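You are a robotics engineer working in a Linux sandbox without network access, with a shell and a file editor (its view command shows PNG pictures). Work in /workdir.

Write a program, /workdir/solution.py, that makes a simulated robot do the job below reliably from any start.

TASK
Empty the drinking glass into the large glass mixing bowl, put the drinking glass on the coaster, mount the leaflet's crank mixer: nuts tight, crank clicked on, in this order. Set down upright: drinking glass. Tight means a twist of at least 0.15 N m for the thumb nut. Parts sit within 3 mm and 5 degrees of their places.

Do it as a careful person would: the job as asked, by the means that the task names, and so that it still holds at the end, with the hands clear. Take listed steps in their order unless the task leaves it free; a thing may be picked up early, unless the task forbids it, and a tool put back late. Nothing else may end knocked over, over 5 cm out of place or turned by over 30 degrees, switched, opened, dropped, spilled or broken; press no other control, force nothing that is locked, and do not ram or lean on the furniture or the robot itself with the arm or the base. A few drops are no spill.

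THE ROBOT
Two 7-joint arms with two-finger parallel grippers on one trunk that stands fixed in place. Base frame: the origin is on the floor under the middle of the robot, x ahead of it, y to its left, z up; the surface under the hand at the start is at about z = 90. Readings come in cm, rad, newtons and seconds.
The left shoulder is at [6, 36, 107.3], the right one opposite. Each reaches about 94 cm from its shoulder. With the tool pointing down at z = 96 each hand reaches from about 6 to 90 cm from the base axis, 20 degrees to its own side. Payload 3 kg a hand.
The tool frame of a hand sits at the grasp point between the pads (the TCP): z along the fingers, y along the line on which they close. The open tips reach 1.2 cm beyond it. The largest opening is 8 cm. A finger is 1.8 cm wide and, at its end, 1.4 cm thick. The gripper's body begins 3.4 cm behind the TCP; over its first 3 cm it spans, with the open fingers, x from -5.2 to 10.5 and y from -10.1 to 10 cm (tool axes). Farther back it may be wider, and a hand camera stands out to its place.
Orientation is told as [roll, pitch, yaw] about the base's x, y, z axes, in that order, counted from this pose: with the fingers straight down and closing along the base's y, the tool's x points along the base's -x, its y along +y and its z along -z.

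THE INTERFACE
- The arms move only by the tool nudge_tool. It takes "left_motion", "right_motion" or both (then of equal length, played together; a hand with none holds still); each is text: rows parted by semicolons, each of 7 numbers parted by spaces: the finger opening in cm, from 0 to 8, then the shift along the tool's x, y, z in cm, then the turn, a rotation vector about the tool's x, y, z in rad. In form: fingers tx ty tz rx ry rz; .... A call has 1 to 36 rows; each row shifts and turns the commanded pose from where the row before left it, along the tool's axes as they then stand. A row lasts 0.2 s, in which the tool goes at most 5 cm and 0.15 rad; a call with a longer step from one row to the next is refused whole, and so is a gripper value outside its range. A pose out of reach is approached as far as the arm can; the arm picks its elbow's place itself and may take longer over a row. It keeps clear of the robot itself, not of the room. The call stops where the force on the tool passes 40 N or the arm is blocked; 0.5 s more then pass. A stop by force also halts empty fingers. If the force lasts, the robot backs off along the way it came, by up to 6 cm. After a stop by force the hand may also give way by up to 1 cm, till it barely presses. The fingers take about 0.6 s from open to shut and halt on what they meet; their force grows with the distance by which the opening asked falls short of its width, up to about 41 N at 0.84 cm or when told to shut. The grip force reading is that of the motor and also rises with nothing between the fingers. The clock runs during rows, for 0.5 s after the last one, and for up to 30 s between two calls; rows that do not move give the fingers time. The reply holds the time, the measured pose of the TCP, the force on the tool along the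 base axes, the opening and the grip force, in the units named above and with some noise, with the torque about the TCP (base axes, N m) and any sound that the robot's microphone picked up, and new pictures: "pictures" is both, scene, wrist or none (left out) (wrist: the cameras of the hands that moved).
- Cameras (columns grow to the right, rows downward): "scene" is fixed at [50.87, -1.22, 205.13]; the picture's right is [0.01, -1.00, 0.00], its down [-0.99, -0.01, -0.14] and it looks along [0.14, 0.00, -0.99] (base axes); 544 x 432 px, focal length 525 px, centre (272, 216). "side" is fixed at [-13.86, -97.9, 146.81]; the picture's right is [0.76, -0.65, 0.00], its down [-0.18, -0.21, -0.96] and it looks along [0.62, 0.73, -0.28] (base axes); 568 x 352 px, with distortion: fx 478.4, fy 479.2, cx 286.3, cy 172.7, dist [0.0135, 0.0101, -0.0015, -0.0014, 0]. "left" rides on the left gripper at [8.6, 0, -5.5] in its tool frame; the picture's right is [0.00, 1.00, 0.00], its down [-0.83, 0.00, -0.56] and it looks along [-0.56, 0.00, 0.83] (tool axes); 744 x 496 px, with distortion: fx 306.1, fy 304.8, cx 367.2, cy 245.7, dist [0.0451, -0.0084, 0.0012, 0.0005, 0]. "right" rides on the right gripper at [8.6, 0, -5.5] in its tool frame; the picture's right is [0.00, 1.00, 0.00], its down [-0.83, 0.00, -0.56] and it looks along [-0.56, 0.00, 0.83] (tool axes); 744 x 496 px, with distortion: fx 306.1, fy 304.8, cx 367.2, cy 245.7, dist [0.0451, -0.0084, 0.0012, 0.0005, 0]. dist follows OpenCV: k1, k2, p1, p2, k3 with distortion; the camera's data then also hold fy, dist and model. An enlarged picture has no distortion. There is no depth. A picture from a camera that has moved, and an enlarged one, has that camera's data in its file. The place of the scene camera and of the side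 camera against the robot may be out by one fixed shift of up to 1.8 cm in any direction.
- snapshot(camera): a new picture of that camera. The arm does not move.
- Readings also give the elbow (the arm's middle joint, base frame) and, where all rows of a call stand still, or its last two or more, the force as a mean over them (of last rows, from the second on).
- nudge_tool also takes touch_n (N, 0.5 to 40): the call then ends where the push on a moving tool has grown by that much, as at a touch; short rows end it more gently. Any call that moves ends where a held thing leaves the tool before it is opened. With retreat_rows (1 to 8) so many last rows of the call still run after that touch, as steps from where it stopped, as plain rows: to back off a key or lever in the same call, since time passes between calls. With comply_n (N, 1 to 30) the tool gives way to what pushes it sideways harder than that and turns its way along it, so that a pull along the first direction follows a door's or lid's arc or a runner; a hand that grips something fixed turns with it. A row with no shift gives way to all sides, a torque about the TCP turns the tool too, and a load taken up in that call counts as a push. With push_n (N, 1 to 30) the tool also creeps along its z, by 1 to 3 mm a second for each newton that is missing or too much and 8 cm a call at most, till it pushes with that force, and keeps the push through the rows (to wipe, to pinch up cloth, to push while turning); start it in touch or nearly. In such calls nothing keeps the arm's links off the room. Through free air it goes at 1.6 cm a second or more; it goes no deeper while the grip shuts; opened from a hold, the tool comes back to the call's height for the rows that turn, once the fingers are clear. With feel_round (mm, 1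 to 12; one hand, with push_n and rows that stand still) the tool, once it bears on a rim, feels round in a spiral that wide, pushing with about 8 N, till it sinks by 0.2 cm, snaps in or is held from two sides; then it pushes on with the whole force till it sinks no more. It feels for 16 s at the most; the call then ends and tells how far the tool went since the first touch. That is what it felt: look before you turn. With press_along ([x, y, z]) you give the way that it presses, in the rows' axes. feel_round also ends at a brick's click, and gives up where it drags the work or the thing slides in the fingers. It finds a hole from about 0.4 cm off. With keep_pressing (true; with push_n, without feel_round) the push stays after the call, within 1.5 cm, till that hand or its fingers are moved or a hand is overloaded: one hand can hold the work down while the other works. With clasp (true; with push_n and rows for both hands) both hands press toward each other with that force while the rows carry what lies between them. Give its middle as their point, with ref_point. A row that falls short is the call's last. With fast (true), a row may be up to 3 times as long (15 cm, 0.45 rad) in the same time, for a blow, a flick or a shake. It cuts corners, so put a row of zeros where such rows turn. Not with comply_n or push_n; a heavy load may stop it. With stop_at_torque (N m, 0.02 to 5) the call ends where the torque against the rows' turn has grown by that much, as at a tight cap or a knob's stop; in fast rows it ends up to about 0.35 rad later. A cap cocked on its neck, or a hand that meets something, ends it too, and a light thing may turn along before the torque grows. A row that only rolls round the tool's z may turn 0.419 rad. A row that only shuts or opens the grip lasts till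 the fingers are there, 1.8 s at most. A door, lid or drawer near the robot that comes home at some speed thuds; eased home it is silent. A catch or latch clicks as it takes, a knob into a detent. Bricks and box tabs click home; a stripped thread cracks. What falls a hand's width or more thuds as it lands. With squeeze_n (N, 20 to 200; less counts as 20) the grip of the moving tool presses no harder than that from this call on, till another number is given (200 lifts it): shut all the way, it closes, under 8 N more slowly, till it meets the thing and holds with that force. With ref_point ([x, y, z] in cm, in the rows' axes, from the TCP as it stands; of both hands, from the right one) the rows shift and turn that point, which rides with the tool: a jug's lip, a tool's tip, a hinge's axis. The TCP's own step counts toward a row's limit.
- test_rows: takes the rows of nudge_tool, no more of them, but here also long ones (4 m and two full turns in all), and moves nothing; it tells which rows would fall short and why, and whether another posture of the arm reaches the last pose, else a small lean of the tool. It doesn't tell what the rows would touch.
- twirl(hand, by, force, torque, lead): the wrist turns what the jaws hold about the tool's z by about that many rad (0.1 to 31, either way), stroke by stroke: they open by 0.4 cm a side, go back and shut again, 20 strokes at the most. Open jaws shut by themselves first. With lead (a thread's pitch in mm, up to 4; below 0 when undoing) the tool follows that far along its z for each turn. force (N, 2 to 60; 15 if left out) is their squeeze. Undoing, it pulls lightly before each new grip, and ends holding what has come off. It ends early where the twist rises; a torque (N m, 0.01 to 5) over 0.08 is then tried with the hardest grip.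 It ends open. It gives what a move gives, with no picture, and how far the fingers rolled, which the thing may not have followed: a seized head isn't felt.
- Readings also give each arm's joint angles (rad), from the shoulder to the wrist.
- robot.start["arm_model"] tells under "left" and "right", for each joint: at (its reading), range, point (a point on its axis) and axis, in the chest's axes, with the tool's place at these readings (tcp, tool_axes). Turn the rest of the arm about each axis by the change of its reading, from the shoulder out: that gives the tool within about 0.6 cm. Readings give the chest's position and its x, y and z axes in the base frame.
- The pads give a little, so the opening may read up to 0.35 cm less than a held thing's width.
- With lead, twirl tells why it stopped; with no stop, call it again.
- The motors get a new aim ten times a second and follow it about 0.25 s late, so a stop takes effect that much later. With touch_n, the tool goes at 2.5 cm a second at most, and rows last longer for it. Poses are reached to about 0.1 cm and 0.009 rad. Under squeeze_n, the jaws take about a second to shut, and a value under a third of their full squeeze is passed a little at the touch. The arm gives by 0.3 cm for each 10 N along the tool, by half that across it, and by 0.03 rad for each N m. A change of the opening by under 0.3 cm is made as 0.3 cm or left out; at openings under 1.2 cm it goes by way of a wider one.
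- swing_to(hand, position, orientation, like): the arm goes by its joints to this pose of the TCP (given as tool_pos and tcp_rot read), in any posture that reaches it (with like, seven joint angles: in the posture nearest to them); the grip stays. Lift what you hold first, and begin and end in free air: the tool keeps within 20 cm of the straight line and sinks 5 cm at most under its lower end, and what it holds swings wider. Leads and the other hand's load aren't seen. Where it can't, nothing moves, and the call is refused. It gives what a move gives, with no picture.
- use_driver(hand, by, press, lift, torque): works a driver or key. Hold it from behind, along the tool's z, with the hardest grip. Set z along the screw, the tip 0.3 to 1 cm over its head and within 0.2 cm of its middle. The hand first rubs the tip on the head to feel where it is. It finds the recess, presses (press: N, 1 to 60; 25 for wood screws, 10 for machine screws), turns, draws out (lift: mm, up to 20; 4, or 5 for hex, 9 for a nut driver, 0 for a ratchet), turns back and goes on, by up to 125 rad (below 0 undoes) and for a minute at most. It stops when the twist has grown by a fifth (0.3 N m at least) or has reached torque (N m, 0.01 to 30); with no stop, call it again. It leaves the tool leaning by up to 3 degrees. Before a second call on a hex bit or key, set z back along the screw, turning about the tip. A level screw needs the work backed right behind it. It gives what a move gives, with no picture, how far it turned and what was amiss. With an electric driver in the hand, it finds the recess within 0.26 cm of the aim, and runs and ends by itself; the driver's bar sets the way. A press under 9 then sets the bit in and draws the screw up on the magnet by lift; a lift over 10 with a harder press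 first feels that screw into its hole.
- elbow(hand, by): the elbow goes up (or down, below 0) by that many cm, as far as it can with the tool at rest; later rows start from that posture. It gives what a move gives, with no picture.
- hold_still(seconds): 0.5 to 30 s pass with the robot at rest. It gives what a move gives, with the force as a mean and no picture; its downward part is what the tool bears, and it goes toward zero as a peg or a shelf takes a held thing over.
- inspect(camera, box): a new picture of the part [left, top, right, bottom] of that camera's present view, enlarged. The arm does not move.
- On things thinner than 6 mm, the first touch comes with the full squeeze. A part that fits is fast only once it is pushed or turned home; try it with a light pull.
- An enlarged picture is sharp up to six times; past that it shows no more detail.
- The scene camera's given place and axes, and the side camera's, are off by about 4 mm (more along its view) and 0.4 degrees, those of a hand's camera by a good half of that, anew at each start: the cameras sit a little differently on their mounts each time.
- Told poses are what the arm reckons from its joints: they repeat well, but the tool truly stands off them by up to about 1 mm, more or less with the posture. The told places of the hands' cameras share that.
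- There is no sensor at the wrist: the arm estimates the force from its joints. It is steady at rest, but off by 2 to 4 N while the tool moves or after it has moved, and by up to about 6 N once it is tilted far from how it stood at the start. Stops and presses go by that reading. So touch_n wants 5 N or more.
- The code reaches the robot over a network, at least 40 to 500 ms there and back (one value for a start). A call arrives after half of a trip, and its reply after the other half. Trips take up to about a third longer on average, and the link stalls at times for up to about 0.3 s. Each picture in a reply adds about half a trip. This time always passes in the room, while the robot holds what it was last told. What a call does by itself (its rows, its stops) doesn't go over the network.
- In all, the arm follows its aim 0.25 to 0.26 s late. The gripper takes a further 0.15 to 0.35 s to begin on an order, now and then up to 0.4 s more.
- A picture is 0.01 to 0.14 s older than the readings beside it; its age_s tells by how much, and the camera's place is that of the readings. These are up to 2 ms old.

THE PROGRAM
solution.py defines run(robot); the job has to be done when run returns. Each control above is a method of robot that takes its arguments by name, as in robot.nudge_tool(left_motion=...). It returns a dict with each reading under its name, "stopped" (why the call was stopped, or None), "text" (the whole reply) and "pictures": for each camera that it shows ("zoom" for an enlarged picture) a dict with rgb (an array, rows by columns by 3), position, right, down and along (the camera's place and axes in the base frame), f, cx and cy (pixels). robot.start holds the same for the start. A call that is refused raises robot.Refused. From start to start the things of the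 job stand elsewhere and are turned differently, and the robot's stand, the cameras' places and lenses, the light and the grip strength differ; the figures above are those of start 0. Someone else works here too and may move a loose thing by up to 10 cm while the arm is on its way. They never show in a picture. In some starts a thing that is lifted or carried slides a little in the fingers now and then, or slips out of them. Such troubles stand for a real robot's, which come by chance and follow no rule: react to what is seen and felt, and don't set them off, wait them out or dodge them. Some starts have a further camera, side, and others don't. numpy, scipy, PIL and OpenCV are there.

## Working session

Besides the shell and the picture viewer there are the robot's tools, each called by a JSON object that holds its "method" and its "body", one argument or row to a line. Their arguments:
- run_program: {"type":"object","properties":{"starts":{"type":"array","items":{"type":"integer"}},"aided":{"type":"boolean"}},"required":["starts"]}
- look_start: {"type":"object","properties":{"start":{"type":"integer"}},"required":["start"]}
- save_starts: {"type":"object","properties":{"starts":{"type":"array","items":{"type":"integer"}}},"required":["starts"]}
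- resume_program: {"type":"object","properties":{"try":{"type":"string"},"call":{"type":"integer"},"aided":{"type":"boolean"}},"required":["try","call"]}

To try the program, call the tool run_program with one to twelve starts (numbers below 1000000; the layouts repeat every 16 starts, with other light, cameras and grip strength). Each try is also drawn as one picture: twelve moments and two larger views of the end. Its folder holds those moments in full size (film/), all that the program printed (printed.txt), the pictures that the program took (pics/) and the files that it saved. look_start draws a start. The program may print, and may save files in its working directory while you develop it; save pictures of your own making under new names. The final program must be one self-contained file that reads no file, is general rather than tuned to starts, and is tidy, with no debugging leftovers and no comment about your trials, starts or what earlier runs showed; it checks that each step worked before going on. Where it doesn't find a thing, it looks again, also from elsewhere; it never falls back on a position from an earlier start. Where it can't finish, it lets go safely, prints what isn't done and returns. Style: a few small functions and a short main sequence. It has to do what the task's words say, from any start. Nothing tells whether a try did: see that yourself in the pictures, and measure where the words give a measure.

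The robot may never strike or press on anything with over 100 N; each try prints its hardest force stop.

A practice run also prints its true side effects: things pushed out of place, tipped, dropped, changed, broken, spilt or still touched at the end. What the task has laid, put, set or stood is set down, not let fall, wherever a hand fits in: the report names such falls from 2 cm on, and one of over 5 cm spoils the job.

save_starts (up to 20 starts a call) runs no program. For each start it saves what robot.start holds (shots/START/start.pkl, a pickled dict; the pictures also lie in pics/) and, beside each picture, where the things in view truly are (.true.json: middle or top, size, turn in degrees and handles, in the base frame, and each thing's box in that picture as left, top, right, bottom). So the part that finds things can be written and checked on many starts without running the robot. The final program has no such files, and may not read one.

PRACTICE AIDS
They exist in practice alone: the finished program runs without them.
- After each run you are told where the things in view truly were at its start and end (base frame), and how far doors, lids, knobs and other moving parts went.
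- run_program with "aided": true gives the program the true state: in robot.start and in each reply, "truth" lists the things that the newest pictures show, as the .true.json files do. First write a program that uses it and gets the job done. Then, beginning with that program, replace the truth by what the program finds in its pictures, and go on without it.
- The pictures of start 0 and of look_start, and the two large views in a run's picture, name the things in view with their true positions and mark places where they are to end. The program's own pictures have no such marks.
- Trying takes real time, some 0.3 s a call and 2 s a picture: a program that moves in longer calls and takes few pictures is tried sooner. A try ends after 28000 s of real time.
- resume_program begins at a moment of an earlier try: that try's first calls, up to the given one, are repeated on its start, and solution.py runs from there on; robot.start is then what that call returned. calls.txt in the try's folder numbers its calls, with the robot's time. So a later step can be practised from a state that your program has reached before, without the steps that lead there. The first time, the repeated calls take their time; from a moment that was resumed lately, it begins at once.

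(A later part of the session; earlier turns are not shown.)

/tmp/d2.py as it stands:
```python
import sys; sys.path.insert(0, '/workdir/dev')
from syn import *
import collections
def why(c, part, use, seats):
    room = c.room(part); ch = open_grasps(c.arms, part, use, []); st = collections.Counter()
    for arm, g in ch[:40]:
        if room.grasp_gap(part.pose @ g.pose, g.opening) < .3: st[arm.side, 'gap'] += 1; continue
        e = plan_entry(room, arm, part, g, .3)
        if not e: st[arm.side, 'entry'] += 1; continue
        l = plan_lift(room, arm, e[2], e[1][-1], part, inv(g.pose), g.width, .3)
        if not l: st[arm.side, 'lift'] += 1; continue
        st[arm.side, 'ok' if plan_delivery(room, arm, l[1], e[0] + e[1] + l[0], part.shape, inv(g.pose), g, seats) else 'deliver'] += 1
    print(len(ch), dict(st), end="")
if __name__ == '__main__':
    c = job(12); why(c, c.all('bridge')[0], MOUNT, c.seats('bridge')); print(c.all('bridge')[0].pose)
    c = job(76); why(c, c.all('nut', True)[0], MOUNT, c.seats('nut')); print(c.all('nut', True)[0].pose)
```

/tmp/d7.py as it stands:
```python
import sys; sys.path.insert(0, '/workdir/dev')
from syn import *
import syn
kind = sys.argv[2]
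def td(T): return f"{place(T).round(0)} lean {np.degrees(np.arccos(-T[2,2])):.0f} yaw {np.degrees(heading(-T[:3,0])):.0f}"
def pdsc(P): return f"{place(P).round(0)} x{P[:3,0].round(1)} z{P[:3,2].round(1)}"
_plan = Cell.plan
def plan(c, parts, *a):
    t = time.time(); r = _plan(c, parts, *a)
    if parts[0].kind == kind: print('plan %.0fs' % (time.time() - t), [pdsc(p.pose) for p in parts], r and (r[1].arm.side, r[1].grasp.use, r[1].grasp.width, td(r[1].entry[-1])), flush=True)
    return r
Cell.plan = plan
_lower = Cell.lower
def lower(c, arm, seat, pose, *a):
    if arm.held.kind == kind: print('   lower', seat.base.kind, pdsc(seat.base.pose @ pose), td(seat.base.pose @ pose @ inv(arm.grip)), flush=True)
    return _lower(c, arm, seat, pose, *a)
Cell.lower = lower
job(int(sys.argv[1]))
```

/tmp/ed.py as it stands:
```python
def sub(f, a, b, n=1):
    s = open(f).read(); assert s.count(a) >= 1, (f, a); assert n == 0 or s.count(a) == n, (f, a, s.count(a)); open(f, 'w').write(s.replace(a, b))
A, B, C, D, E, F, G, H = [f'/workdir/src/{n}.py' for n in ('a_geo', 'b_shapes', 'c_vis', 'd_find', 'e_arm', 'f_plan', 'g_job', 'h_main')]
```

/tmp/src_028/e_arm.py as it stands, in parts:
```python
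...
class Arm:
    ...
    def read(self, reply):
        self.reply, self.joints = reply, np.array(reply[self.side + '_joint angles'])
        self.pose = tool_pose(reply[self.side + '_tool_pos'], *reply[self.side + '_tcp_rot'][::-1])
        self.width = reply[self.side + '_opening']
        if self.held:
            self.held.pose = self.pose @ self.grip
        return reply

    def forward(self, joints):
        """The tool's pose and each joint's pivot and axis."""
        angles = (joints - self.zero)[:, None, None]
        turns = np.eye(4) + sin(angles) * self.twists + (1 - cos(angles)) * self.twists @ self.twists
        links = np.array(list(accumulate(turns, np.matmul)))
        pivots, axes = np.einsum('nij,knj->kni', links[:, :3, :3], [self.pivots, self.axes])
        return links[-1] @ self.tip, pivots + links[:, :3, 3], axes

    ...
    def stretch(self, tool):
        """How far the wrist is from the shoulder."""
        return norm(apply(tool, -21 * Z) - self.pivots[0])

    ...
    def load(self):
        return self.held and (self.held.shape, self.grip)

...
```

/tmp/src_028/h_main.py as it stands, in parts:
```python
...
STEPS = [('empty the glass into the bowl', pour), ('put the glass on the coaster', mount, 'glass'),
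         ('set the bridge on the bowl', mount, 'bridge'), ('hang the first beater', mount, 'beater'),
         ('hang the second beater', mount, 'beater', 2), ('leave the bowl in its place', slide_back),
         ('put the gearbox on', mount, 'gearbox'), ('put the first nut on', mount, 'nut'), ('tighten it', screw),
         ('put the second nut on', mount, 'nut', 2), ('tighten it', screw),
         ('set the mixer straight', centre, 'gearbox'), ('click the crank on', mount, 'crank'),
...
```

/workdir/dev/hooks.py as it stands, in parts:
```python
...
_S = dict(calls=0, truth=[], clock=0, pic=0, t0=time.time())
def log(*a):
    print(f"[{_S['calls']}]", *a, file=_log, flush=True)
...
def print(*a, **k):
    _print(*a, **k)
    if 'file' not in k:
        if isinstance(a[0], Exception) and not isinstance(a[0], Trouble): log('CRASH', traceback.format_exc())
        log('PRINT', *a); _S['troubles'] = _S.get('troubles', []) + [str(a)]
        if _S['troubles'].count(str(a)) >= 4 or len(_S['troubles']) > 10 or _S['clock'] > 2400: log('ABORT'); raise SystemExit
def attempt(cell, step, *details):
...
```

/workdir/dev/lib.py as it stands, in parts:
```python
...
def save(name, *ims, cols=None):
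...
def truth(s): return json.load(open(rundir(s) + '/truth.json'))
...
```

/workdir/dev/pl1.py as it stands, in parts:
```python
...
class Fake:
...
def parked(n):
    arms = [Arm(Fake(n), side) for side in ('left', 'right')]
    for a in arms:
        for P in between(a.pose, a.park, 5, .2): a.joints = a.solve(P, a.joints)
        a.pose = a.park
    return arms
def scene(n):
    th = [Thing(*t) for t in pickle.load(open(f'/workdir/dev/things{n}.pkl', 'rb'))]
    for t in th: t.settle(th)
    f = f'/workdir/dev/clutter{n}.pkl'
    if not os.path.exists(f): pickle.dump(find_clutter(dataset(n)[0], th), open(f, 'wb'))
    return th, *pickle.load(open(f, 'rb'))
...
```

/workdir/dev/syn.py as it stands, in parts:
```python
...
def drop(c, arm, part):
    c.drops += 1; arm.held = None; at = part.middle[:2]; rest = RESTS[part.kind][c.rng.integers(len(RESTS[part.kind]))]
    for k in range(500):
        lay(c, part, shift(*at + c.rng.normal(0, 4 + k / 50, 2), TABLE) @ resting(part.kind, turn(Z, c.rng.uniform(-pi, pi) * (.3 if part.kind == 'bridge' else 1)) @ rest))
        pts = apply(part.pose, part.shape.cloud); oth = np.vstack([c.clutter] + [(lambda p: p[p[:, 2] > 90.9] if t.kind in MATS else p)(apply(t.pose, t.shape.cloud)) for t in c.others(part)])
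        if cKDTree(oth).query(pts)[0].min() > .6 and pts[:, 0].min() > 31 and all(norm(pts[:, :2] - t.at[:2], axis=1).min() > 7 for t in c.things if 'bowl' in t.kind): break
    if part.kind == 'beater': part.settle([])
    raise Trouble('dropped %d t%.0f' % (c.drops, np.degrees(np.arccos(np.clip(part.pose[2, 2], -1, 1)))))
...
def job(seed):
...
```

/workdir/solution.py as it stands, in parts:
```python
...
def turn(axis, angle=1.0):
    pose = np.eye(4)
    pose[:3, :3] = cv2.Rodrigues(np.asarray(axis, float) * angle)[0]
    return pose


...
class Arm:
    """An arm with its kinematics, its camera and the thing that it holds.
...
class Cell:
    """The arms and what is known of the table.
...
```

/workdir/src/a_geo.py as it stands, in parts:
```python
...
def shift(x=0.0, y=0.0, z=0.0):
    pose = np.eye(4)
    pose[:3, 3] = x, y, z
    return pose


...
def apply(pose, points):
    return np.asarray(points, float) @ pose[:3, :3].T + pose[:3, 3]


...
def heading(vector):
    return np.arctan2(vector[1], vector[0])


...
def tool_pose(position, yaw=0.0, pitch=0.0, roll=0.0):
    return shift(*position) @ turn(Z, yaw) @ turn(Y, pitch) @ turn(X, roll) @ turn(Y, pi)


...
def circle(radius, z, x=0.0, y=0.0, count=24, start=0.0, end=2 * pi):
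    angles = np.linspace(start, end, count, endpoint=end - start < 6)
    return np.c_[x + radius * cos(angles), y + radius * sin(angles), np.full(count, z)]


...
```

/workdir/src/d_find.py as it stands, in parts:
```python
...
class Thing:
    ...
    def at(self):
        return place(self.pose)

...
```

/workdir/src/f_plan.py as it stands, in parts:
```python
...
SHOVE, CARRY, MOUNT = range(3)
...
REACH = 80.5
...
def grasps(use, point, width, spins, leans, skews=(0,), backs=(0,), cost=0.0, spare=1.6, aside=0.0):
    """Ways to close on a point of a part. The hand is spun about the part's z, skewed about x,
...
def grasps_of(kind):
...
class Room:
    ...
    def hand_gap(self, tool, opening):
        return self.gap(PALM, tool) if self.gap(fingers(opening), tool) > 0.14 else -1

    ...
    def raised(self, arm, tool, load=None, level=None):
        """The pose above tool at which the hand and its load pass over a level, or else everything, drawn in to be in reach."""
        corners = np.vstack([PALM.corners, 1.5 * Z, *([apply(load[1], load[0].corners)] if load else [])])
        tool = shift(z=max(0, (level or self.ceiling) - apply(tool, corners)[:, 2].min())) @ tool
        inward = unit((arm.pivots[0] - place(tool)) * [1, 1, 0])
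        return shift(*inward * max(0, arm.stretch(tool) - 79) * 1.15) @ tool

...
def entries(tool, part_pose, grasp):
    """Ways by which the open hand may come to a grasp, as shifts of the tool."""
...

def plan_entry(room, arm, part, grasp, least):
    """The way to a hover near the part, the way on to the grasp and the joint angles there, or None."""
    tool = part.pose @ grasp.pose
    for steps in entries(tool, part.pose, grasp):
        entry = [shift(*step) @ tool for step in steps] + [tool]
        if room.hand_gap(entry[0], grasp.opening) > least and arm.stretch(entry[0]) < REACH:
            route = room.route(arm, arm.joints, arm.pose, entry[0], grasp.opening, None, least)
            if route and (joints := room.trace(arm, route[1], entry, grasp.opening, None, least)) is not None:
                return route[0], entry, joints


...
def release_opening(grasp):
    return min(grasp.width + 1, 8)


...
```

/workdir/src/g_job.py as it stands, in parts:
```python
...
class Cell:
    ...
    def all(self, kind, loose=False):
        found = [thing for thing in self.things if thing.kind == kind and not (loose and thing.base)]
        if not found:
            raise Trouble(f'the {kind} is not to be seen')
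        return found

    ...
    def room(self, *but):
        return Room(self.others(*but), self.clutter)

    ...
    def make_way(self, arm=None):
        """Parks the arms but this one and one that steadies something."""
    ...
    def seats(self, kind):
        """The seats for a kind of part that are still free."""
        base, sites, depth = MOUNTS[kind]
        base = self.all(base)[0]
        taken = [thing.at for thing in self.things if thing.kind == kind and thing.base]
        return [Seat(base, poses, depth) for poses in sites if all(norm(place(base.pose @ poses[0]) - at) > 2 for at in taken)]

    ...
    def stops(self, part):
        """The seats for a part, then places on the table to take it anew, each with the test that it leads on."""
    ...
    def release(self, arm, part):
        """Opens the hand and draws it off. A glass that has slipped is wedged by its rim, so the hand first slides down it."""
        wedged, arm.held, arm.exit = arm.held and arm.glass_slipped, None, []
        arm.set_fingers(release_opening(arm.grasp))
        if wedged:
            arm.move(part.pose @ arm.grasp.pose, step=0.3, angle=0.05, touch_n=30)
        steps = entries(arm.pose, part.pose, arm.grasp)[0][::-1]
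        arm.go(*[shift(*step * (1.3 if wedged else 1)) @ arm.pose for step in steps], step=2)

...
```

```bash
cd /workdir; cat dev/pl1.py | head -60; cat dev/lib.py; export OMP_NUM_THREADS=1; (timeout 400 python /tmp/d7.py 3 crank 2>&1 | cut -c1-220 | tail -20)
```

```text
from lib import *
class Fake:
    def __init__(s, n): s.start = pickle.load(open(f'/workdir/shots/{n}/start.pkl', 'rb'))
    def test_rows(s, **k): return {'text': ''}
def parked(n):
    arms = [Arm(Fake(n), side) for side in ('left', 'right')]
    for a in arms:
        for P in between(a.pose, a.park, 5, .2): a.joints = a.solve(P, a.joints)
        a.pose = a.park
    return arms
def scene(n):
    th = [Thing(*t) for t in pickle.load(open(f'/workdir/dev/things{n}.pkl', 'rb'))]
    for t in th: t.settle(th)
    f = f'/workdir/dev/clutter{n}.pkl'
    if not os.path.exists(f): pickle.dump(find_clutter(dataset(n)[0], th), open(f, 'wb'))
    return th, *pickle.load(open(f, 'rb'))
def gd(room, part, r):
    if not r: return 'NONE'
    g = r.grasp; T = part.pose @ g.pose
    return f"{r.arm.side[0]} w{g.width} c{g.cost:.1f} t{np.degrees(np.arccos(-T[2,2])):.0f} y{np.degrees(heading(-T[:3,0])):.0f} g{room.hand_gap(T, g.opening):.1f}"
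import glob, json, os, sys, time, pickle
SRC = ''.join(open(f).read() for f in sorted(glob.glob('/workdir/src/[a-z]_*.py')))
exec(compile(SRC, 'solution', 'exec'))
np.set_printoptions(precision=3, suppress=True, linewidth=200)
def load(path):
    path = path.replace('.png', '').replace('.json', '')
    p = json.load(open(path + '.json'))
    p = {k: (np.array(v, float) if isinstance(v, list) else v) for k, v in p.items()}
    p['rgb'] = cv2.imread(path + '.png')[:, :, ::-1].copy()
    return p
def save(name, *ims, cols=None):
    cols = cols or len(ims)
    ims = [np.dstack([i] * 3) if i.ndim == 2 else i for i in ims]
    rows = [ims[i:i + cols] for i in range(0, len(ims), cols)]
    out = []
    for r in rows:
        h = max(i.shape[0] for i in r)
        out.append(np.hstack([np.pad(i, ((0, h - i.shape[0]), (0, 0), (0, 0))) for i in r]))
    w = max(i.shape[1] for i in out)
    cv2.imwrite('/workdir/pics/' + name + '.png', np.vstack([np.pad(i, ((0, 0), (0, w - i.shape[1]), (0, 0))) for i in out])[:, :, ::-1].astype(np.uint8))
def rundir(s): return glob.glob(f'/workdir/runs/00[56]_start{s}')[0]
def truth(s): return json.load(open(rundir(s) + '/truth.json'))
def rgb_of(view): return (np.exp(view.image) - 16).clip(0, 255).astype(np.uint8)
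def overlay(view, items, k=1, im=None, spread=0.06, crop=None, hidden=False):
    if im is None: im = cv2.resize(rgb_of(view), None, fx=k, fy=k, interpolation=cv2.INTER_CUBIC)
    allp = []
    for shape, pose in items:
        m = match_edges(shape, pose, view, spread)
        if hidden:
            for u in (view.project(apply(pose, shape.cloud)) + .5) * k - .5: cv2.circle(im, tuple((u * 16).astype(int)), 10, (0, 200, 255), -1, cv2.LINE_AA, 4)
        if not len(m): continue
        uv = (view.project(m[:, :3]) + .5) * k - .5; allp.append(uv)
        for u, r in zip(uv, m):
            ok = r[7] * np.exp(-.5 * (r[6] / max(spread, .08)) ** 2) > .4
            cv2.circle(im, tuple((u * 16).astype(int)), 14, (0, 255, 0) if ok else (255, 0, 255), -1, cv2.LINE_AA, 4)
    if crop and allp:
        u = np.vstack(allp); a = np.maximum(u.min(0) - crop, 0).astype(int); b = (u.max(0) + crop).astype(int)
        im = im[a[1]:b[1], a[0]:b[0]]
    return im
def fitto(im, w, h):
    k = min(w / im.shape[1], h / im.shape[0]); im = cv2.resize(im, None, fx=k, fy=k, interpolation=cv2.INTER_AREA)[:h, :w]
    return np.pad(im, ((0, h - im.shape[0]), (0, w - im.shape[1]), (0, 0)))
def mount_of(pic, tool):
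    return inv(tool) @ View(pic).camera
def describe(T):
    return f"{place(T).round(2)} yaw {np.degrees(heading(T[:3,0])):.1f} z {T[:3,2].round(3)}"
CAM = np.eye(4); CAM[:3] = np.transpose([[0, 1, 0], unit(np.array([-0.827, 0, -0.562])), unit(np.array([-0.562, 0, 0.827])), [8.555, 0, -5.405]])
def tool_of(pic): return View(pic).camera @ inv(CAM)
def calib(pics, B=np.eye(4)):
    V = [View(p, B @ inv(tool_of(p))) for p in pics]
    A, sc = max([fit(OPEN_PADS, shift(*V[0].camera[:3, 2] * d), V, [.5] * 3 + [.003] * 3, (.5, .25, .12, .06, .03), shift(*V[0].eye)) for d in (0, -.5, .5, -1, 1)], key=lambda f: f[1])
    return inv(A) @ B, sc
def view_of(pic, C, g=8):
    T = tool_of(pic); return View(pic, T @ C @ inv(T), [(fingers(g), T)])
_cache = {}
def dataset(s):
    """survey views and zoom views of a layout"""
    if s in _cache: return _cache[s]
    fs = sorted(glob.glob(rundir(s) + '/pics/*.png'))[5:]
    sv, zv = [], []
    B = {k[1]: about(place(M), turn(x[3:6])) for k, (M, x) in pickle.load(open('/workdir/dev/cal1.pkl', 'rb')).items() if k[0] == s and os.environ.get('ROT')}
    C = {side: calib([load(f) for f in fs if side in os.path.basename(f)], B.get(side, np.eye(4)))[0] for side in ('left', 'right')}
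    for f in fs:
        b = os.path.basename(f)
        if 'left' in b: side = 'left'
        if 'right' in b: side = 'right'
        (zv if 'zoom' in b else sv).append(view_of(load(f), C[side]))
    _cache.clear(); _cache[s] = sv, zv
    return sv, zv
def shots(run):
    """call number -> picture file"""
    d = glob.glob(f'/workdir/runs/{run}*')[0]
    calls = [int(l.split()[0]) for l in open(d + '/calls.txt') if l.split()[-1] in ('snapshot', 'inspect')]
    fs = [f for f in sorted(glob.glob(d + '/pics/*.png'), key=lambda f: int(os.path.basename(f).split('_')[0])) if not os.path.basename(f).startswith('000')]
    return dict(zip(calls[::-1], fs[::-1]))
plan 16s ['[50.  7. 91.] x[0.3 1.  0. ] z[-0.9  0.3  0.1]'] ('left', 1, 2.35, '[48. 13. 92.] lean 1 yaw -17')
   lower coaster [50.  7. 91.] x[0.3 1.  0. ] z[-0.9  0.3  0.1] [48. 13. 92.] lean 1 yaw -17
plan 16s ['[50.  7. 91.] x[0.3 1.  0. ] z[-0.9  0.3  0.1]'] ('left', 1, 2.35, '[48. 13. 92.] lean 1 yaw -17')
   lower coaster [50.  7. 91.] x[0.3 1.  0. ] z[-0.9  0.3  0.1] [48. 13. 92.] lean 1 yaw -17
plan 15s ['[50.  7. 91.] x[0.3 1.  0. ] z[-0.9  0.3  0.1]'] ('left', 1, 2.35, '[48. 13. 92.] lean 1 yaw -17')
   lower coaster [50.  7. 91.] x[0.3 1.  0. ] z[-0.9  0.3  0.1] [48. 13. 92.] lean 1 yaw -17
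plan 18s ['[50.  7. 91.] x[0.3 1.  0. ] z[-0.9  0.3  0.1]'] ('left', 1, 2.35, '[48. 13. 92.] lean 1 yaw -17')
   lower coaster [50.  7. 91.] x[0.3 1.  0. ] z[-0.9  0.3  0.1] [48. 13. 92.] lean 1 yaw -17
plan 11s ['[50.  7. 91.] x[0.3 1.  0. ] z[-0.9  0.3  0.1]'] ('left', 1, 2.35, '[48. 13. 92.] lean 1 yaw -17')
   lower coaster [50.  7. 91.] x[0.3 1.  0. ] z[-0.9  0.3  0.1] [48. 13. 92.] lean 1 yaw -17
plan 12s ['[50.  7. 91.] x[0.3 1.  0. ] z[-0.9  0.3  0.1]'] ('left', 1, 2.35, '[48. 13. 92.] lean 1 yaw -17')
   lower coaster [50.  7. 91.] x[0.3 1.  0. ] z[-0.9  0.3  0.1] [48. 13. 92.] lean 1 yaw -17
plan 15s ['[50.  7. 91.] x[0.3 1.  0. ] z[-0.9  0.3  0.1]'] ('left', 1, 2.35, '[48. 13. 92.] lean 1 yaw -17')
   lower coaster [56. -5. 91.] x[0.3 1.  0. ] z[-0.9  0.3  0.1] [54.  1. 92.] lean 1 yaw -17
plan 16s ['[56. -5. 91.] x[0.3 1.  0. ] z[-0.9  0.3  0.1]'] ('left', 1, 2.35, '[54.  1. 92.] lean 1 yaw -17')
   lower coaster [56. -5. 91.] x[0.3 1.  0. ] z[-0.9  0.3  0.1] [54.  1. 92.] lean 1 yaw -17
plan 13s ['[56. -5. 91.] x[0.3 1.  0. ] z[-0.9  0.3  0.1]'] ('left', 1, 2.35, '[54.  1. 92.] lean 1 yaw -17')
   lower coaster [56. -5. 91.] x[0.3 1.  0. ] z[-0.9  0.3  0.1] [54.  1. 92.] lean 1 yaw -17
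plan 16s ['[56. -5. 91.] x[0.3 1.  0. ] z[-0.9  0.3  0.1]'] ('left', 1, 2.35, '[54.  1. 92.] lean 1 yaw -17')
   lower coaster [56. -5. 91.] x[0.3 1.  0. ] z[-0.9  0.3  0.1] [54.  1. 92.] lean 1 yaw -17
```

```bash
cd /workdir; export OMP_NUM_THREADS=1; cat > /tmp/d8.py <<'E'
import sys; sys.path.insert(0, '/workdir/dev')
from syn import *
import syn, collections
del STEPS[12:]
c = job(int(sys.argv[1]))
c.make_way()
part = c.all('crank')[0]; room = c.room(part); seats = c.seats('crank')
gb = c.all('gearbox')[0]; print('gearbox', gb.at, heading(gb.pose[:3,0]), 'ceiling', room.ceiling, 'shoulder', [a.pivots[0] for a in c.arms])
for arm in c.arms:
    for g in [g for g in grasps_of('crank') if g.use == MOUNT]:
        for pose in seats[0].poses:
            tool = gb.pose @ pose @ g.pose
            way = [shift(*s) @ tool for s in (1.7 * Z, 0 * Z, *entries(tool, tool @ inv(g.pose), g)[0][::-1])]
            print(arm.side, 'lean %.0f yaw %.0f' % (np.degrees(np.arccos(-tool[2,2])), np.degrees(heading(-tool[:3,0]))), 'stretch', np.round([arm.stretch(w) for w in way], 1), 'gap %.2f' % room.hand_gap(tool, release_opening(g)), 'raised %.1f' % arm.stretch(room.raised(arm, way[0], (part.shape, inv(g.pose)))))
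E
timeout 400 python /tmp/d8.py 3 2>&1 | cut -c1-220 | tail -20
```

```text
3 gl br* br be be* be ge nu nu 23s
gearbox [ 75.741   4.992 102.03 ] -1.5707963267948968 ceiling 108.73 shoulder [array([  5.997,  36.009, 107.3  ]), array([  5.983, -35.991, 107.3  ])]
left lean 0 yaw -90 stretch [79.7 79.3 80.7] gap 1.50 raised 78.9
left lean 0 yaw 90 stretch [79.7 79.3 80.7] gap 1.50 raised 78.9
left lean 0 yaw 90 stretch [79.7 79.3 80.7] gap 1.50 raised 78.9
left lean 0 yaw -90 stretch [79.7 79.3 80.7] gap 1.50 raised 78.9
left lean 14 yaw -90 stretch [77.7 77.2 78.3] gap 1.50 raised 78.0
left lean 14 yaw 90 stretch [81.6 81.2 83.1] gap 1.50 raised 78.7
left lean 14 yaw 90 stretch [77.7 77.2 78.3] gap 1.50 raised 78.0
left lean 14 yaw -90 stretch [81.6 81.2 83.1] gap 1.50 raised 78.7
right lean 0 yaw -90 stretch [84.1 83.7 85.1] gap 1.50 raised 78.5
right lean 0 yaw 90 stretch [84.1 83.7 85.1] gap 1.50 raised 78.5
right lean 0 yaw 90 stretch [84.1 83.7 85.1] gap 1.50 raised 78.5
right lean 0 yaw -90 stretch [84.1 83.7 85.1] gap 1.50 raised 78.5
right lean 14 yaw -90 stretch [86.5 86.1 88. ] gap 1.50 raised 78.2
right lean 14 yaw 90 stretch [81.6 81.1 82. ] gap 1.50 raised 78.7
right lean 14 yaw 90 stretch [86.5 86.1 88. ] gap 1.50 raised 78.2
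right lean 14 yaw -90 stretch [81.6 81.1 82. ] gap 1.50 raised 78.7
```

```bash
cd /workdir; diff /tmp/src_028/f_plan.py src/f_plan.py | cut -c1-200 | head -220
```

```text
14a15,16
> # A load at this level clears all that lies flat on the table.
> LOW = TABLE + 6.5
47c49,50
<         sets = [grasps(MOUNT, (x, 0, 0), 4.8, (0, 180), either_side(0, 20), cost=abs(x) / 8, spare=2.2) for x in (0, 5, -5)]
---
>         sets = [*[grasps(MOUNT, (x, 0, 0), 4.8, (0, 180), either_side(0, 20), cost=abs(x) / 8, spare=2.2) for x in (0, 5, -5)],
>                 *[grasps(CARRY, (x, 0, 2), 0.6, ALL_ROUND, either_side(0, 20)) for x in (STUD, -STUD)]]
58a62
>                 *[grasps(MOUNT, (0, 0, 1.4), 2.2, [spin], [lean], cost=1) for spin, lean in ((0, -14), (180, 14))],
116,117c120,121
<     def raised(self, arm, tool, load=None):
<         """The pose above tool at which the hand and its load pass over everything, drawn in to be in reach."""
---
>     def raised(self, arm, tool, load=None, level=None):
>         """The pose above tool at which the hand and its load pass over a level, or else everything, drawn in to be in reach."""
119c123
<         tool = shift(z=max(0, self.ceiling - apply(tool, corners)[:, 2].min())) @ tool
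---
>         tool = shift(z=max(0, (level or self.ceiling) - apply(tool, corners)[:, 2].min())) @ tool
123,124c127,128
<     def route(self, arm, joints, start, end, opening, load=None, least=0.25):
<         """A way from one tool pose to another, over the top if they are far apart, and the joint angles then, or None."""
---
>     def ways(self, arm, start, end, opening, load):
>         """Ways between two tool poses: straight if they are near, with a load low over a free table, or over the top."""
126,127c130,135
<             if (reached := self.trace(arm, joints, [start, end], opening, load, least)) is not None:
<                 return [end], reached
---
>             yield [end]
>         if load and max(start[2, 3], end[2, 3]) < self.ceiling:
>             first, last = self.raised(arm, start, load, LOW), self.raised(arm, end, load, LOW)
>             if all(min(self.hand_gap(pose, opening), self.gap(load[0], pose @ load[1])) > 1.4
>                    for pose in between(first, last, 2, 0.15)):
>                 yield [first, last, end]
128a137
>         yield [first, last, end]
132,136c141,148
<         for yaw in (None, 0, pi / 2, -pi / 2):
<             via = [] if yaw is None else [self.raised(arm, shift(*middle) @ turn(Z, yaw) @ lean, load)]
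<             way = [start, first, *via, last, end]
<             if (reached := self.trace(arm, joints, way, opening, load, least)) is not None:
<                 return way[1:], reached
---
>         for yaw in (0, pi / 2, -pi / 2):
>             yield [first, self.raised(arm, shift(*middle) @ turn(Z, yaw) @ lean, load), last, end]
> 
>     def route(self, arm, joints, start, end, opening, load=None, least=0.25):
>         """The first way from one tool pose to another that is free and in reach, and the joint angles then, or None."""
>         for way in self.ways(arm, start, end, opening, load):
>             if (reached := self.trace(arm, joints, [start, *way], opening, load, least)) is not None:
>                 return way, reached
163c175,176
<     """The way up with a part, if need be first sideways, and the joint angles then, or None."""
---
>     """The way up off the table with a part, if need be first sideways, and the joint angles then, or None."""
>     load = part.shape, grip
168,170c181,184
<             lift.append(room.raised(arm, lift[-1], (part.shape, grip)))
<             if (reached := room.trace(arm, joints, [lift[0], *lift], width, (part.shape, grip), least)) is not None:
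<                 return lift, reached
---
>             low, high = [room.raised(arm, lift[-1], load, level) for level in (LOW, None)]
>             reached = room.trace(arm, joints, [lift[0], *lift, low], width, load, least)
>             if reached is not None and room.trace(arm, reached, [low, high], width, load, least) is not None:
>                 return [*lift, low], reached
177,178c191,206
< def plan_delivery(room, arm, joints, lead, shape, grip, grasp, seats, suits=None, slack=0.0):
<     """The seat, the part's pose on it and the way to a hover over that from the end of the way lead, or None.
---
> def rests(part):
>     """Sets of poses in which a part may be put by on the table, each one a step further from how it is mounted."""
>     if part.kind == 'nut':
>         return [[shift(z=z) @ pose @ spin for tilt in tilts for pose in all_ways(resting('nut', turn(Y, tilt)), 12)
>                  for spin in all_ways(shift(), 12)] for tilts, z in (((0.2, 0.78), 0), ([1.75], 0.5))]
>     poses = {'beater': [turn(Y, 1.48)], 'crank': [shift(), part.pose]}.get(part.kind, [shift()])
>     return [all_ways(resting(part.kind, pose), 12) for pose in poses]
> 
> 
> def above_table(tools):
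>     """Which of the tool poses point downward enough and keep the hand's body off the table."""
>     return (tools[:, 2, 2] < -0.25) & ((tools[:, 2, :3] @ PALM.corners.T).min(1) + tools[:, 2, 3] > TABLE + 0.3)
> 
> 
> def landings(room, arm, grasp, grip, seats, slack=0.0):
>     """Where a hand can put its load: its gap there, the seat, the load's pose on that, and the way down and off again.
181d208
<     opening, start, ranked = release_opening(grasp), lead[-1], []
183,190c210,225
<         for pose in seat.poses:
<             tool = shift(z=slack) @ seat.base.pose @ pose @ inv(grip)
<             way = [shift(z=seat.depth) @ tool, tool, *[shift(*step) @ tool for step in entries(tool, tool @ grip, grasp)[0][::-1]]]
<             if max(map(arm.stretch, way)) < REACH and (gap := room.hand_gap(tool, opening)) > 0.3:
<                 ranked.append((norm(rotvec(tool, start)) / 3 - gap, seat, pose, way))
<     for _, seat, pose, way in sorted(ranked, key=lambda choice: choice[0])[:14]:
<         route = room.route(arm, joints, start, way[0], grasp.width, (shape, grip))
<         if route and room.trace(arm, route[1], way, opening) is not None and arm.reaches([*lead, *route[0], *way]):
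---
>         tools = seat.base.pose @ seat.poses @ inv(grip)
>         for pose, tool in compress(zip(seat.poses, tools), above_table(shift(z=slack) @ tools)):
>             steps = seat.depth * Z, slack * Z, *entries(tool, tool @ grip, grasp)[0][::-1]
>             way = [shift(*step) @ tool for step in steps]
>             if max(map(arm.stretch, way)) < REACH + slack and (gap := room.hand_gap(way[1], release_opening(grasp))) > 0.3:
>                 yield gap, seat, pose, way
> 
> 
> def plan_delivery(room, arm, joints, lead, shape, grip, grasp, seats, suits=None, slack=0.0):
>     """The seat, the part's pose on it and the way to a hover over that from the end of the way lead, or None."""
>     def effort(gap, seat, pose, way):
>         # A place far from the table's edge is worth a longer way.
>         return norm(rotvec(way[1], lead[-1])) / 3 + norm(place(way[1] - lead[-1])) / 80 - place(way[1] @ grip)[0] / 30 - gap
>     for _, seat, pose, way in sorted(landings(room, arm, grasp, grip, seats, slack), key=lambda choice: effort(*choice))[:14]:
>         route = room.route(arm, joints, lead[-1], way[0], grasp.width, (shape, grip))
>         if route and room.trace(arm, route[1], way, release_opening(grasp)) is not None and arm.reaches([*lead, *route[0], *way]):
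199c234
<     usable = (tools[:, 2, 2] < -0.3) & ((tools[:, 2, :3] @ PALM.corners.T).min(1) + tools[:, 2, 3] > TABLE + 0.3)
---
>     usable = above_table(tools)
213c248,252
<     gaps = {}
---
>     @lru_cache(None)
>     def gap_of(index):
>         arm, grasp = choices[index]
>         gap = room.grasp_gap(part.pose @ grasp.pose, grasp.opening)
>         return gap if gap > 0 and any(landings(room, arm, grasp, inv(grasp.pose), seats)) else -1
216,219c255,256
<         for arm, grasp in choices:
<             if id(grasp) not in gaps:
<                 gaps[id(grasp)] = room.grasp_gap(part.pose @ grasp.pose, grasp.opening)
<             if gaps[id(grasp)] < least or (tries := tries + 1) > 10 and tries % 5:
---
>         for index, (arm, grasp) in enumerate(choices):
>             if gap_of(index) < least or (tries := tries + 1) > 10 and tries % 5:
```

```bash
cd /workdir; export OMP_NUM_THREADS=1; cat > /tmp/d9.py <<'E'
import sys; sys.path.insert(0, '/workdir/dev')
from pl1 import *
for n in range(16):
    a = parked(n)[0]
    out = []
    for e in (0.8, 0.6, 0.45, 0.3, 0.1):
        q = a.joints.copy(); q[3] = e
        out.append(a.stretch(a.forward(q)[0]))
    th, *_ = scene(n); b = next(t for t in th if t.kind == 'bowl')
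    print(n, np.round(out, 1), Fake(n).start['arm_model']['left']['range'][3], 'bowl', b.at[:2].round(0), 'shoulder', a.pivots[0].round(1), 'min stretch crank %.1f' % min(x.stretch(tool_pose((*b.at[:2], 107.6))) for x in parked(n)))
E
python /tmp/d9.py
```

```text
0 [79.1 80.2 80.5 80.3 79.5] [0.10472, 3.03687] bowl [75. -5.] shoulder [  6.   36.  107.3] min stretch crank 78.6
1 [79.2 80.2 80.5 80.4 79.5] [0.10472, 3.03687] bowl [59. 15.] shoulder [  6.   36.  107.3] min stretch crank 60.8
2 [79.1 80.2 80.5 80.3 79.5] [0.10472, 3.03687] bowl [70. -5.] shoulder [  6.   36.  107.3] min stretch crank 74.3
3 [79.1 80.2 80.5 80.4 79.5] [0.10472, 3.03687] bowl [75.  5.] shoulder [  6.   36.  107.3] min stretch crank 78.7
4 [79.2 80.2 80.5 80.4 79.5] [0.10472, 3.03687] bowl [70. 15.] shoulder [  6.   36.  107.3] min stretch crank 70.7
5 [79.1 80.2 80.5 80.4 79.5] [0.10472, 3.03687] bowl [53. -0.] shoulder [  6.   36.  107.3] min stretch crank 62.6
6 [79.1 80.2 80.5 80.4 79.5] [0.10472, 3.03687] bowl [70. -5.] shoulder [  6.   36.  107.3] min stretch crank 74.4
7 [79.1 80.2 80.5 80.4 79.5] [0.10472, 3.03687] bowl [64. -4.] shoulder [  6.   36.  107.3] min stretch crank 69.5
8 [79.1 80.2 80.5 80.4 79.5] [0.10472, 3.03687] bowl [65.  5.] shoulder [  6.   36.  107.3] min stretch crank 70.1
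9 [79.2 80.2 80.5 80.4 79.5] [0.10472, 3.03687] bowl [65.  5.] shoulder [  6.   36.  107.3] min stretch crank 70.1
10 [79.1 80.2 80.5 80.4 79.5] [0.10472, 3.03687] bowl [70.  5.] shoulder [  6.   36.  107.3] min stretch crank 74.3
11 [79.2 80.2 80.5 80.4 79.5] [0.10472, 3.03687] bowl [70.  0.] shoulder [  6.   36.  107.3] min stretch crank 76.5
12 [79.2 80.2 80.5 80.4 79.5] [0.10472, 3.03687] bowl [65.  5.] shoulder [  6.   36.  107.3] min stretch crank 70.1
13 [79.1 80.2 80.5 80.4 79.5] [0.10472, 3.03687] bowl [50. -0.] shoulder [  6.   36.  107.3] min stretch crank 61.0
14 [79.2 80.2 80.5 80.4 79.5] [0.10472, 3.03687] bowl [65.  5.] shoulder [  6.   36.  107.3] min stretch crank 70.1
15 [79.1 80.2 80.5 80.3 79.5] [0.10472, 3.03687] bowl [65. -0.] shoulder [  6.   36.  107.3] min stretch crank 72.3
```

```bash
cd /workdir; ls runs | tail -60 | tr '\n' ' '; echo; ls runs/028_start41 | grep -v '^ov_' | head -20; python - <<'E'
import json
t = json.load(open('/workdir/runs/028_start41/truth.json'))
print(type(t), list(t)[:10] if isinstance(t, dict) else len(t))
print(json.dumps(t)[:1500])
E
```

```text
018_start3 019_start0 019_start2 019_start5 019_start9 020_start7 021_start18 021_start23 021_start25 021_start26 022_start16 022_start17 022_start19 022_start20 022_start21 022_start22 022_start25 022_start26 023_start24 023_start27 023_start28 023_start29 023_start30 023_start31 023_start32 023_start42 024_start24 024_start27 024_start28 024_start29 024_start30 024_start31 024_start32 024_start42 025_start28 025_start29 025_start32 025_start44 026_start28 026_start29 026_start30 026_start32 027_start33 027_start34 027_start35 027_start36 027_start37 027_start38 027_start39 027_start40 028_start41 028_start43 028_start45 028_start46 028_start47 028_start48 028_start49 028_start50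 028_start51 028_start52 
calls.txt
film
film.png
pics
printed.txt
solution.pyTraceback (most recent call last):
  File "<stdin>", line 2, in <module>
FileNotFoundError: [Errno 2] No such file or directory: '/workdir/runs/028_start41/truth.json'
```

```bash
cd /workdir; python - <<'E'
import glob, re, numpy as np
for f in sorted(glob.glob('runs/02[1-7]*/log.txt')):
    S = [l for l in open(f) if ' survey ' in l]
    first = None; out = []
    for l in S:
        it = {}
        for k, x, y in re.findall(r'([a-z ]+):[\d.]+@\[\s*(-?[\d.]+)\s+(-?[\d.]+)\s*\]', l.split('survey')[1]):
            it.setdefault(k.strip(), []).append((float(x), float(y)))
        if first is None: first = it; continue
        for k in ('bowl', 'coaster', 'glass', 'side bowl', 'crank board', 'mixer board'):
            if k in it and k in first and k != 'side bowl':
                d = np.hypot(*np.subtract(it[k][0], first[k][0]))
                if d > 2.5 and (k != 'glass' or 'coaster' in it and np.hypot(*np.subtract(it[k][0], it['coaster'][0])) > 2): out.append(f'{k}{first[k][0]}->{it[k][0]}'); first[k] = it[k]
    if out: print(f.split('/')[1], out)
E
```

```text
021_start23 ['bowl(64.0, -4.0)->(55.0, -6.0)']
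022_start16 ['bowl(75.0, -5.0)->(77.0, -14.0)']
022_start26 ['bowl(70.0, 5.0)->(66.0, -2.0)']
024_start28 ['glass(70.0, -13.0)->(44.0, -9.0)', 'glass(44.0, -9.0)->(49.0, -7.0)', 'glass(49.0, -7.0)->(53.0, -8.0)']
024_start42 ['bowl(70.0, 5.0)->(65.0, -3.0)', 'crank board(57.0, -19.0)->(58.0, 36.0)']
026_start29 ['glass(71.0, -19.0)->(69.0, -53.0)']
027_start39 ['bowl(64.0, -4.0)->(55.0, -6.0)']
```

```bash
cd /workdir; export OMP_NUM_THREADS=1; python - <<'E'
exec(open('/tmp/ed.py').read())
sub(F, """                *[grasps(MOUNT, (0, 0, 1.4), 2.2, [spin], [lean], cost=1) for spin, lean in ((0, -14), (180, 14))],
""", "")
sub(F, """def plan_entry(room""", '''def exit_steps(arm, tool, part_pose, grasp):
    """The shifts by which the open hand draws off a part; a short one at the end of the arm's reach."""
    ways = [steps[::-1] for steps in entries(tool, part_pose, grasp)[:2]]
    return ways[0] if arm.stretch(shift(*ways[0][-1]) @ tool) < REACH - 0.5 else ways[-1]


def plan_entry(room''')
sub(F, "steps = seat.depth * Z, slack * Z, *entries(tool, tool @ grip, grasp)[0][::-1]", "steps = seat.depth * Z, slack * Z, *exit_steps(arm, tool, tool @ grip, grasp)")
sub(G, "steps = entries(arm.pose, part.pose, arm.grasp)[0][::-1]", "steps = exit_steps(arm, arm.pose, part.pose, arm.grasp)")
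E
(timeout 550 python dev/syn.py "[3,19,35,51,83,99,0,16]" 2>&1 | cut -c1-250) > /tmp/s1.txt &
timeout 550 python dev/syn.py "[32,100,106,205,12,52,57]" 2>&1 | cut -c1-250; wait; cat /tmp/s1.txt
```

```text
32 gl br be [no hand can get at the beater] [no hand can get at the beater] [no hand can get at the beater] FAIL hang the second beater 12s
100 gl br be* be [no hand can get at the beater] [no hand can get at the beater] [no hand can get at the beater] FAIL hang the second beater 23s
106 gl br [no hand can get at the beater] be* be [no hand can get at the beater] [no hand can get at the beater] [no hand can get at the beater] FAIL hang the second beater 17s
205 gl br be [no hand can get at the beater] [no hand can get at the beater] [no hand can get at the beater] FAIL hang the second beater 16s
12 gl br* br be* be be* be ge nu nu cr* cr 12s
52 gl br be be ge nu nu cr* cr 4s
57 gl br be be* be ge nu nu cr* cr 5s
3 gl br* br be be* be ge nu nu cr* cr 15s
19 gl br be* be [no hand can get at the beater] be* be ge nu nu cr* cr 10s
35 gl br be* be be* be ge nu nu cr* cr 8s
51 gl br be* be [no hand can get at the beater] be* be ge nu nu cr* cr 9s
83 gl br be* be be> [the beater had to be pushed free] be* be ge nu nu cr* cr 7s
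99 gl br be* be [no hand can get at the beater] be* be ge nu nu cr* cr 13s
0 gl br be be* be ge nu nu cr* cr 4s
16 gl br be* be [no hand can get at the beater] be* be ge nu nu cr* cr 13s
```

```bash
cd /workdir; export OMP_NUM_THREADS=1; cat > /tmp/d10.py <<'E'
import sys; sys.path.insert(0, '/workdir/dev')
from d2 import *
ims = []
for seed in eval(sys.argv[1]):
    c = job(seed); b = c.all('beater', True)[0]
    for use in (MOUNT, CARRY, SHOVE):
        why(c, b, use, c.stops(b)[use != MOUNT][0]); print()
    im = np.full((560, 700, 3), 255, np.uint8)
    def px(p): return np.c_[350 - 5.5 * p[:, 1], 660 - 5.5 * p[:, 0]].astype(int)
    for pts, col in [(c.clutter, (160, 160, 160))] + [(apply(t.pose, t.shape.cloud), (255, 0, 0) if t is b else None) for t in c.things]:
        for u, p in zip(px(pts), pts): cv2.circle(im, tuple(u), 1, col or (0, int(min(255, (p[2] - 90) * 18)), 200), -1)
    cv2.putText(im, str(seed), (10, 30), 0, 1, (0, 0, 0), 2); ims.append(im)
save('m', *ims, cols=2)
E
cd /tmp; timeout 550 python /tmp/d10.py "[32,100,106,205]" 2>&1 | cut -c1-250
```

```text
32 gl br be [no hand can get at the beater] [no hand can get at the beater] [no hand can get at the beater] FAIL hang the second beater 12s
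0 {}
329 {('left', 'gap'): 31, ('right', 'gap'): 9}
1177 {('left', 'gap'): 26, ('right', 'gap'): 14}
100 gl br be* be [no hand can get at the beater] [no hand can get at the beater] [no hand can get at the beater] FAIL hang the second beater 29s
24 {('left', 'gap'): 24}
1933 {('left', 'gap'): 40}
4244 {('left', 'gap'): 40}
106 gl br [no hand can get at the beater] be* be [no hand can get at the beater] [no hand can get at the beater] [no hand can get at the beater] FAIL hang the second beater 21s
12 {('left', 'gap'): 10, ('right', 'gap'): 2}
1473 {('left', 'gap'): 40}
3178 {('left', 'gap'): 40}
205 gl br be [no hand can get at the beater] [no hand can get at the beater] [no hand can get at the beater] FAIL hang the second beater 22s
53 {('left', 'gap'): 30, ('right', 'gap'): 10}
2255 {('left', 'gap'): 40}
3941 {('left', 'gap'): 40}
```

View /workdir/pics/m.png

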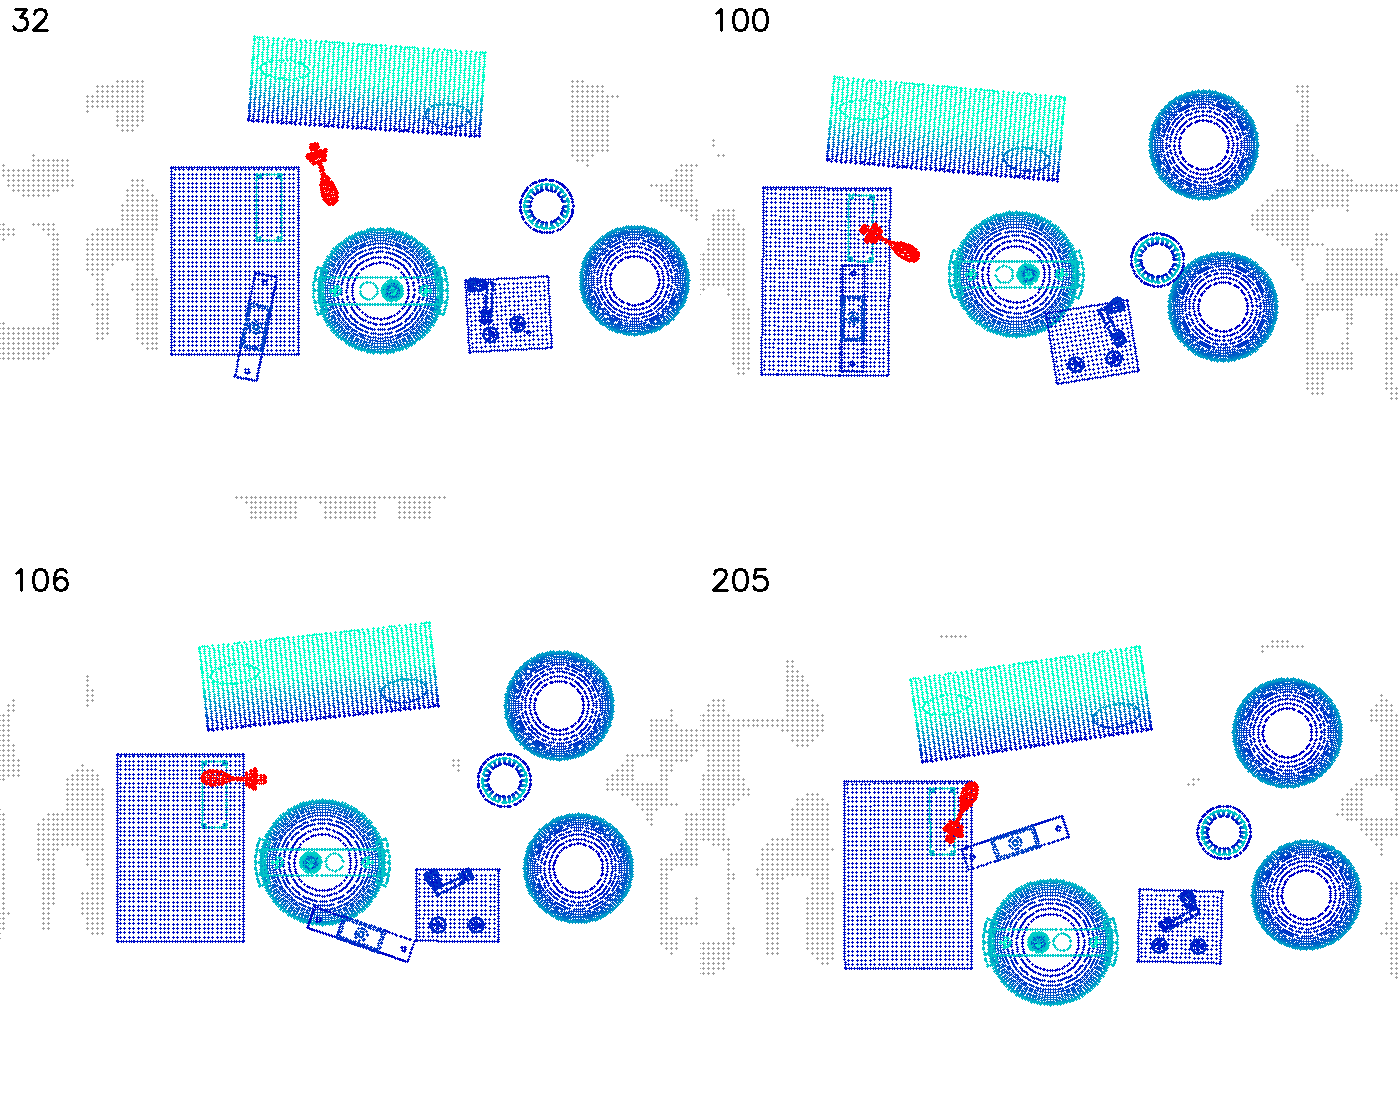

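```bash
cd /workdir; cat > dev/drop.py <<'E'

# ---- injected slip-outs
_send0, _take0 = Arm.send, Cell.take
_D = dict(left=None, n={}, rng=None, cell=None)
def _take1(c, part, plan):
    _D['cell'] = c; rng = _D['rng']
    n = _D['n'].get(part.kind, 0)
    _D['left'] = int(rng.integers(3, 26)) if n < _QUOTA.get(part.kind, 0) and rng.random() < (.9 if n == 0 else .5) else None
    return _take0(c, part, plan)
Cell.take = _take1
def _send1(arm, rows, **o):
    if arm.held and _D['left'] is not None and not o and len(rows) > 1:
        bowl, pose, k = _D['cell'].all('bowl')[0], arm.pose, None
        for i, r in enumerate(rows):
            pose = pose @ shift(*r[:3]) @ turn(r[3:]); _D['left'] -= 1
            near = norm((apply(pose @ arm.grip, arm.held.shape.cloud.mean(0)) - bowl.at)[:2]) < 19 and pose[2, 3] > 102
            if _D['left'] <= 0 or near and arm.held.kind != 'bridge': k = max(0, i - 2 * near); break
        if k is not None:
            _D['left'] = None; kind = arm.held.kind; _D['n'][kind] = _D['n'].get(kind, 0) + 1
            rows = [*rows[:k + 2]]; w = min(8, arm.width + 2.5)
            text = '; '.join(' '.join(f'{v:.4f}' for v in (0 if i < k else w, *r)) for i, r in enumerate(rows + [(0,) * 6] * 4))
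            arm.read(arm.robot.nudge_tool(**{arm.side + '_motion': text}, pictures='none'))
            log('INJECT', kind, 'at', arm.held.middle)
            _send0(arm, [(0, 0, 0, 0, 0, 0)]); arm.reply['stopped'] = 'the held thing left the tool'
            return arm.reply
    return _send0(arm, rows, **o)
Arm.send = _send1
_run1 = run
def run(robot):
    global _QUOTA
    seed = int(abs(robot.start['pictures']['left']['rgb'].astype(int).sum())); _D['rng'] = np.random.default_rng(seed)
    keep, _QUOTA = _VARIANTS[seed % len(_VARIANTS)]
    STEPS[:] = [STEPS[i] for i in keep]; log('VARIANT', keep, _QUOTA)
    _run1(robot)
E
cat > dev/build.py <<'E'
import sys, glob, base64, pickle, argparse
a = argparse.ArgumentParser(); a.add_argument('--resume'); a.add_argument('--drop'); a.add_argument('--last', type=int, default=99); a.add_argument('--final', action='store_true'); a.add_argument('-v', action='store_true'); a = a.parse_args()
src = ''.join(open(f).read() for f in sorted(glob.glob('/workdir/src/[a-z]_*.py')))
if not a.final:
    st = open(a.resume, 'rb').read() if a.resume else b''
    if st: print('resume at call', pickle.loads(st)['calls'])
    src += f"\n_RESUME = {base64.b64encode(st)!r}\n_LAST = {a.last}\n_VERBOSE = {a.v}\n" + open('/workdir/dev/hooks.py').read()
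    if a.drop: src += f"\n_VARIANTS = {a.drop}\n" + open('/workdir/dev/drop.py').read()
compile(src, 'solution.py', 'exec')
open('/workdir/solution.py', 'w').write(src)
E
python - <<'E'
exec(open('/tmp/ed.py').read())
sub('/workdir/dev/hooks.py', """        if _S['troubles'].count(str(a)) >= 4 or len(_S['troubles']) > 10 or _S['clock'] > 2400""", """        if 'left the tool' in str(a): _S['troubles'].pop()
        if _S['troubles'].count(str(a)) >= 3 or len(_S['troubles']) > 8 or _S['clock'] > 3000""")
E
python dev/build.py --drop "[([2,6,7,9,12], dict(nut=4, crank=2, gearbox=1)), ([2,3,4,6], dict(bridge=2, beater=3, gearbox=2))]"; cat dev/lg.sh
```

```text
#!/bin/bash
# lg.sh run [from] [to]: compact log
f=$(ls -d /workdir/runs/$1*)/log.txt
awk -v a=${2:-0} -v b=${3:-9999} '{n=substr($1,2)+0; if ($1 ~ /^\[/ && n>=a && n<=b) print}' $f | grep -v '] survey' | sed -E 's/ +/ /g; s/\[ /[/g; s/; the commanded pose.*//; s/nudge_tool //; s/true yaw/ty/; s/stopped in row/r/; s/ \((left|right) hand\)//; s/np.float64//g; s/hand out of reach, approached as far as the arm can/OOR/; s/\{.touch_n.: 6\} //; s/the torque grew by the amount asked/TORQUE/' | cut -c1-${W:-170}
```

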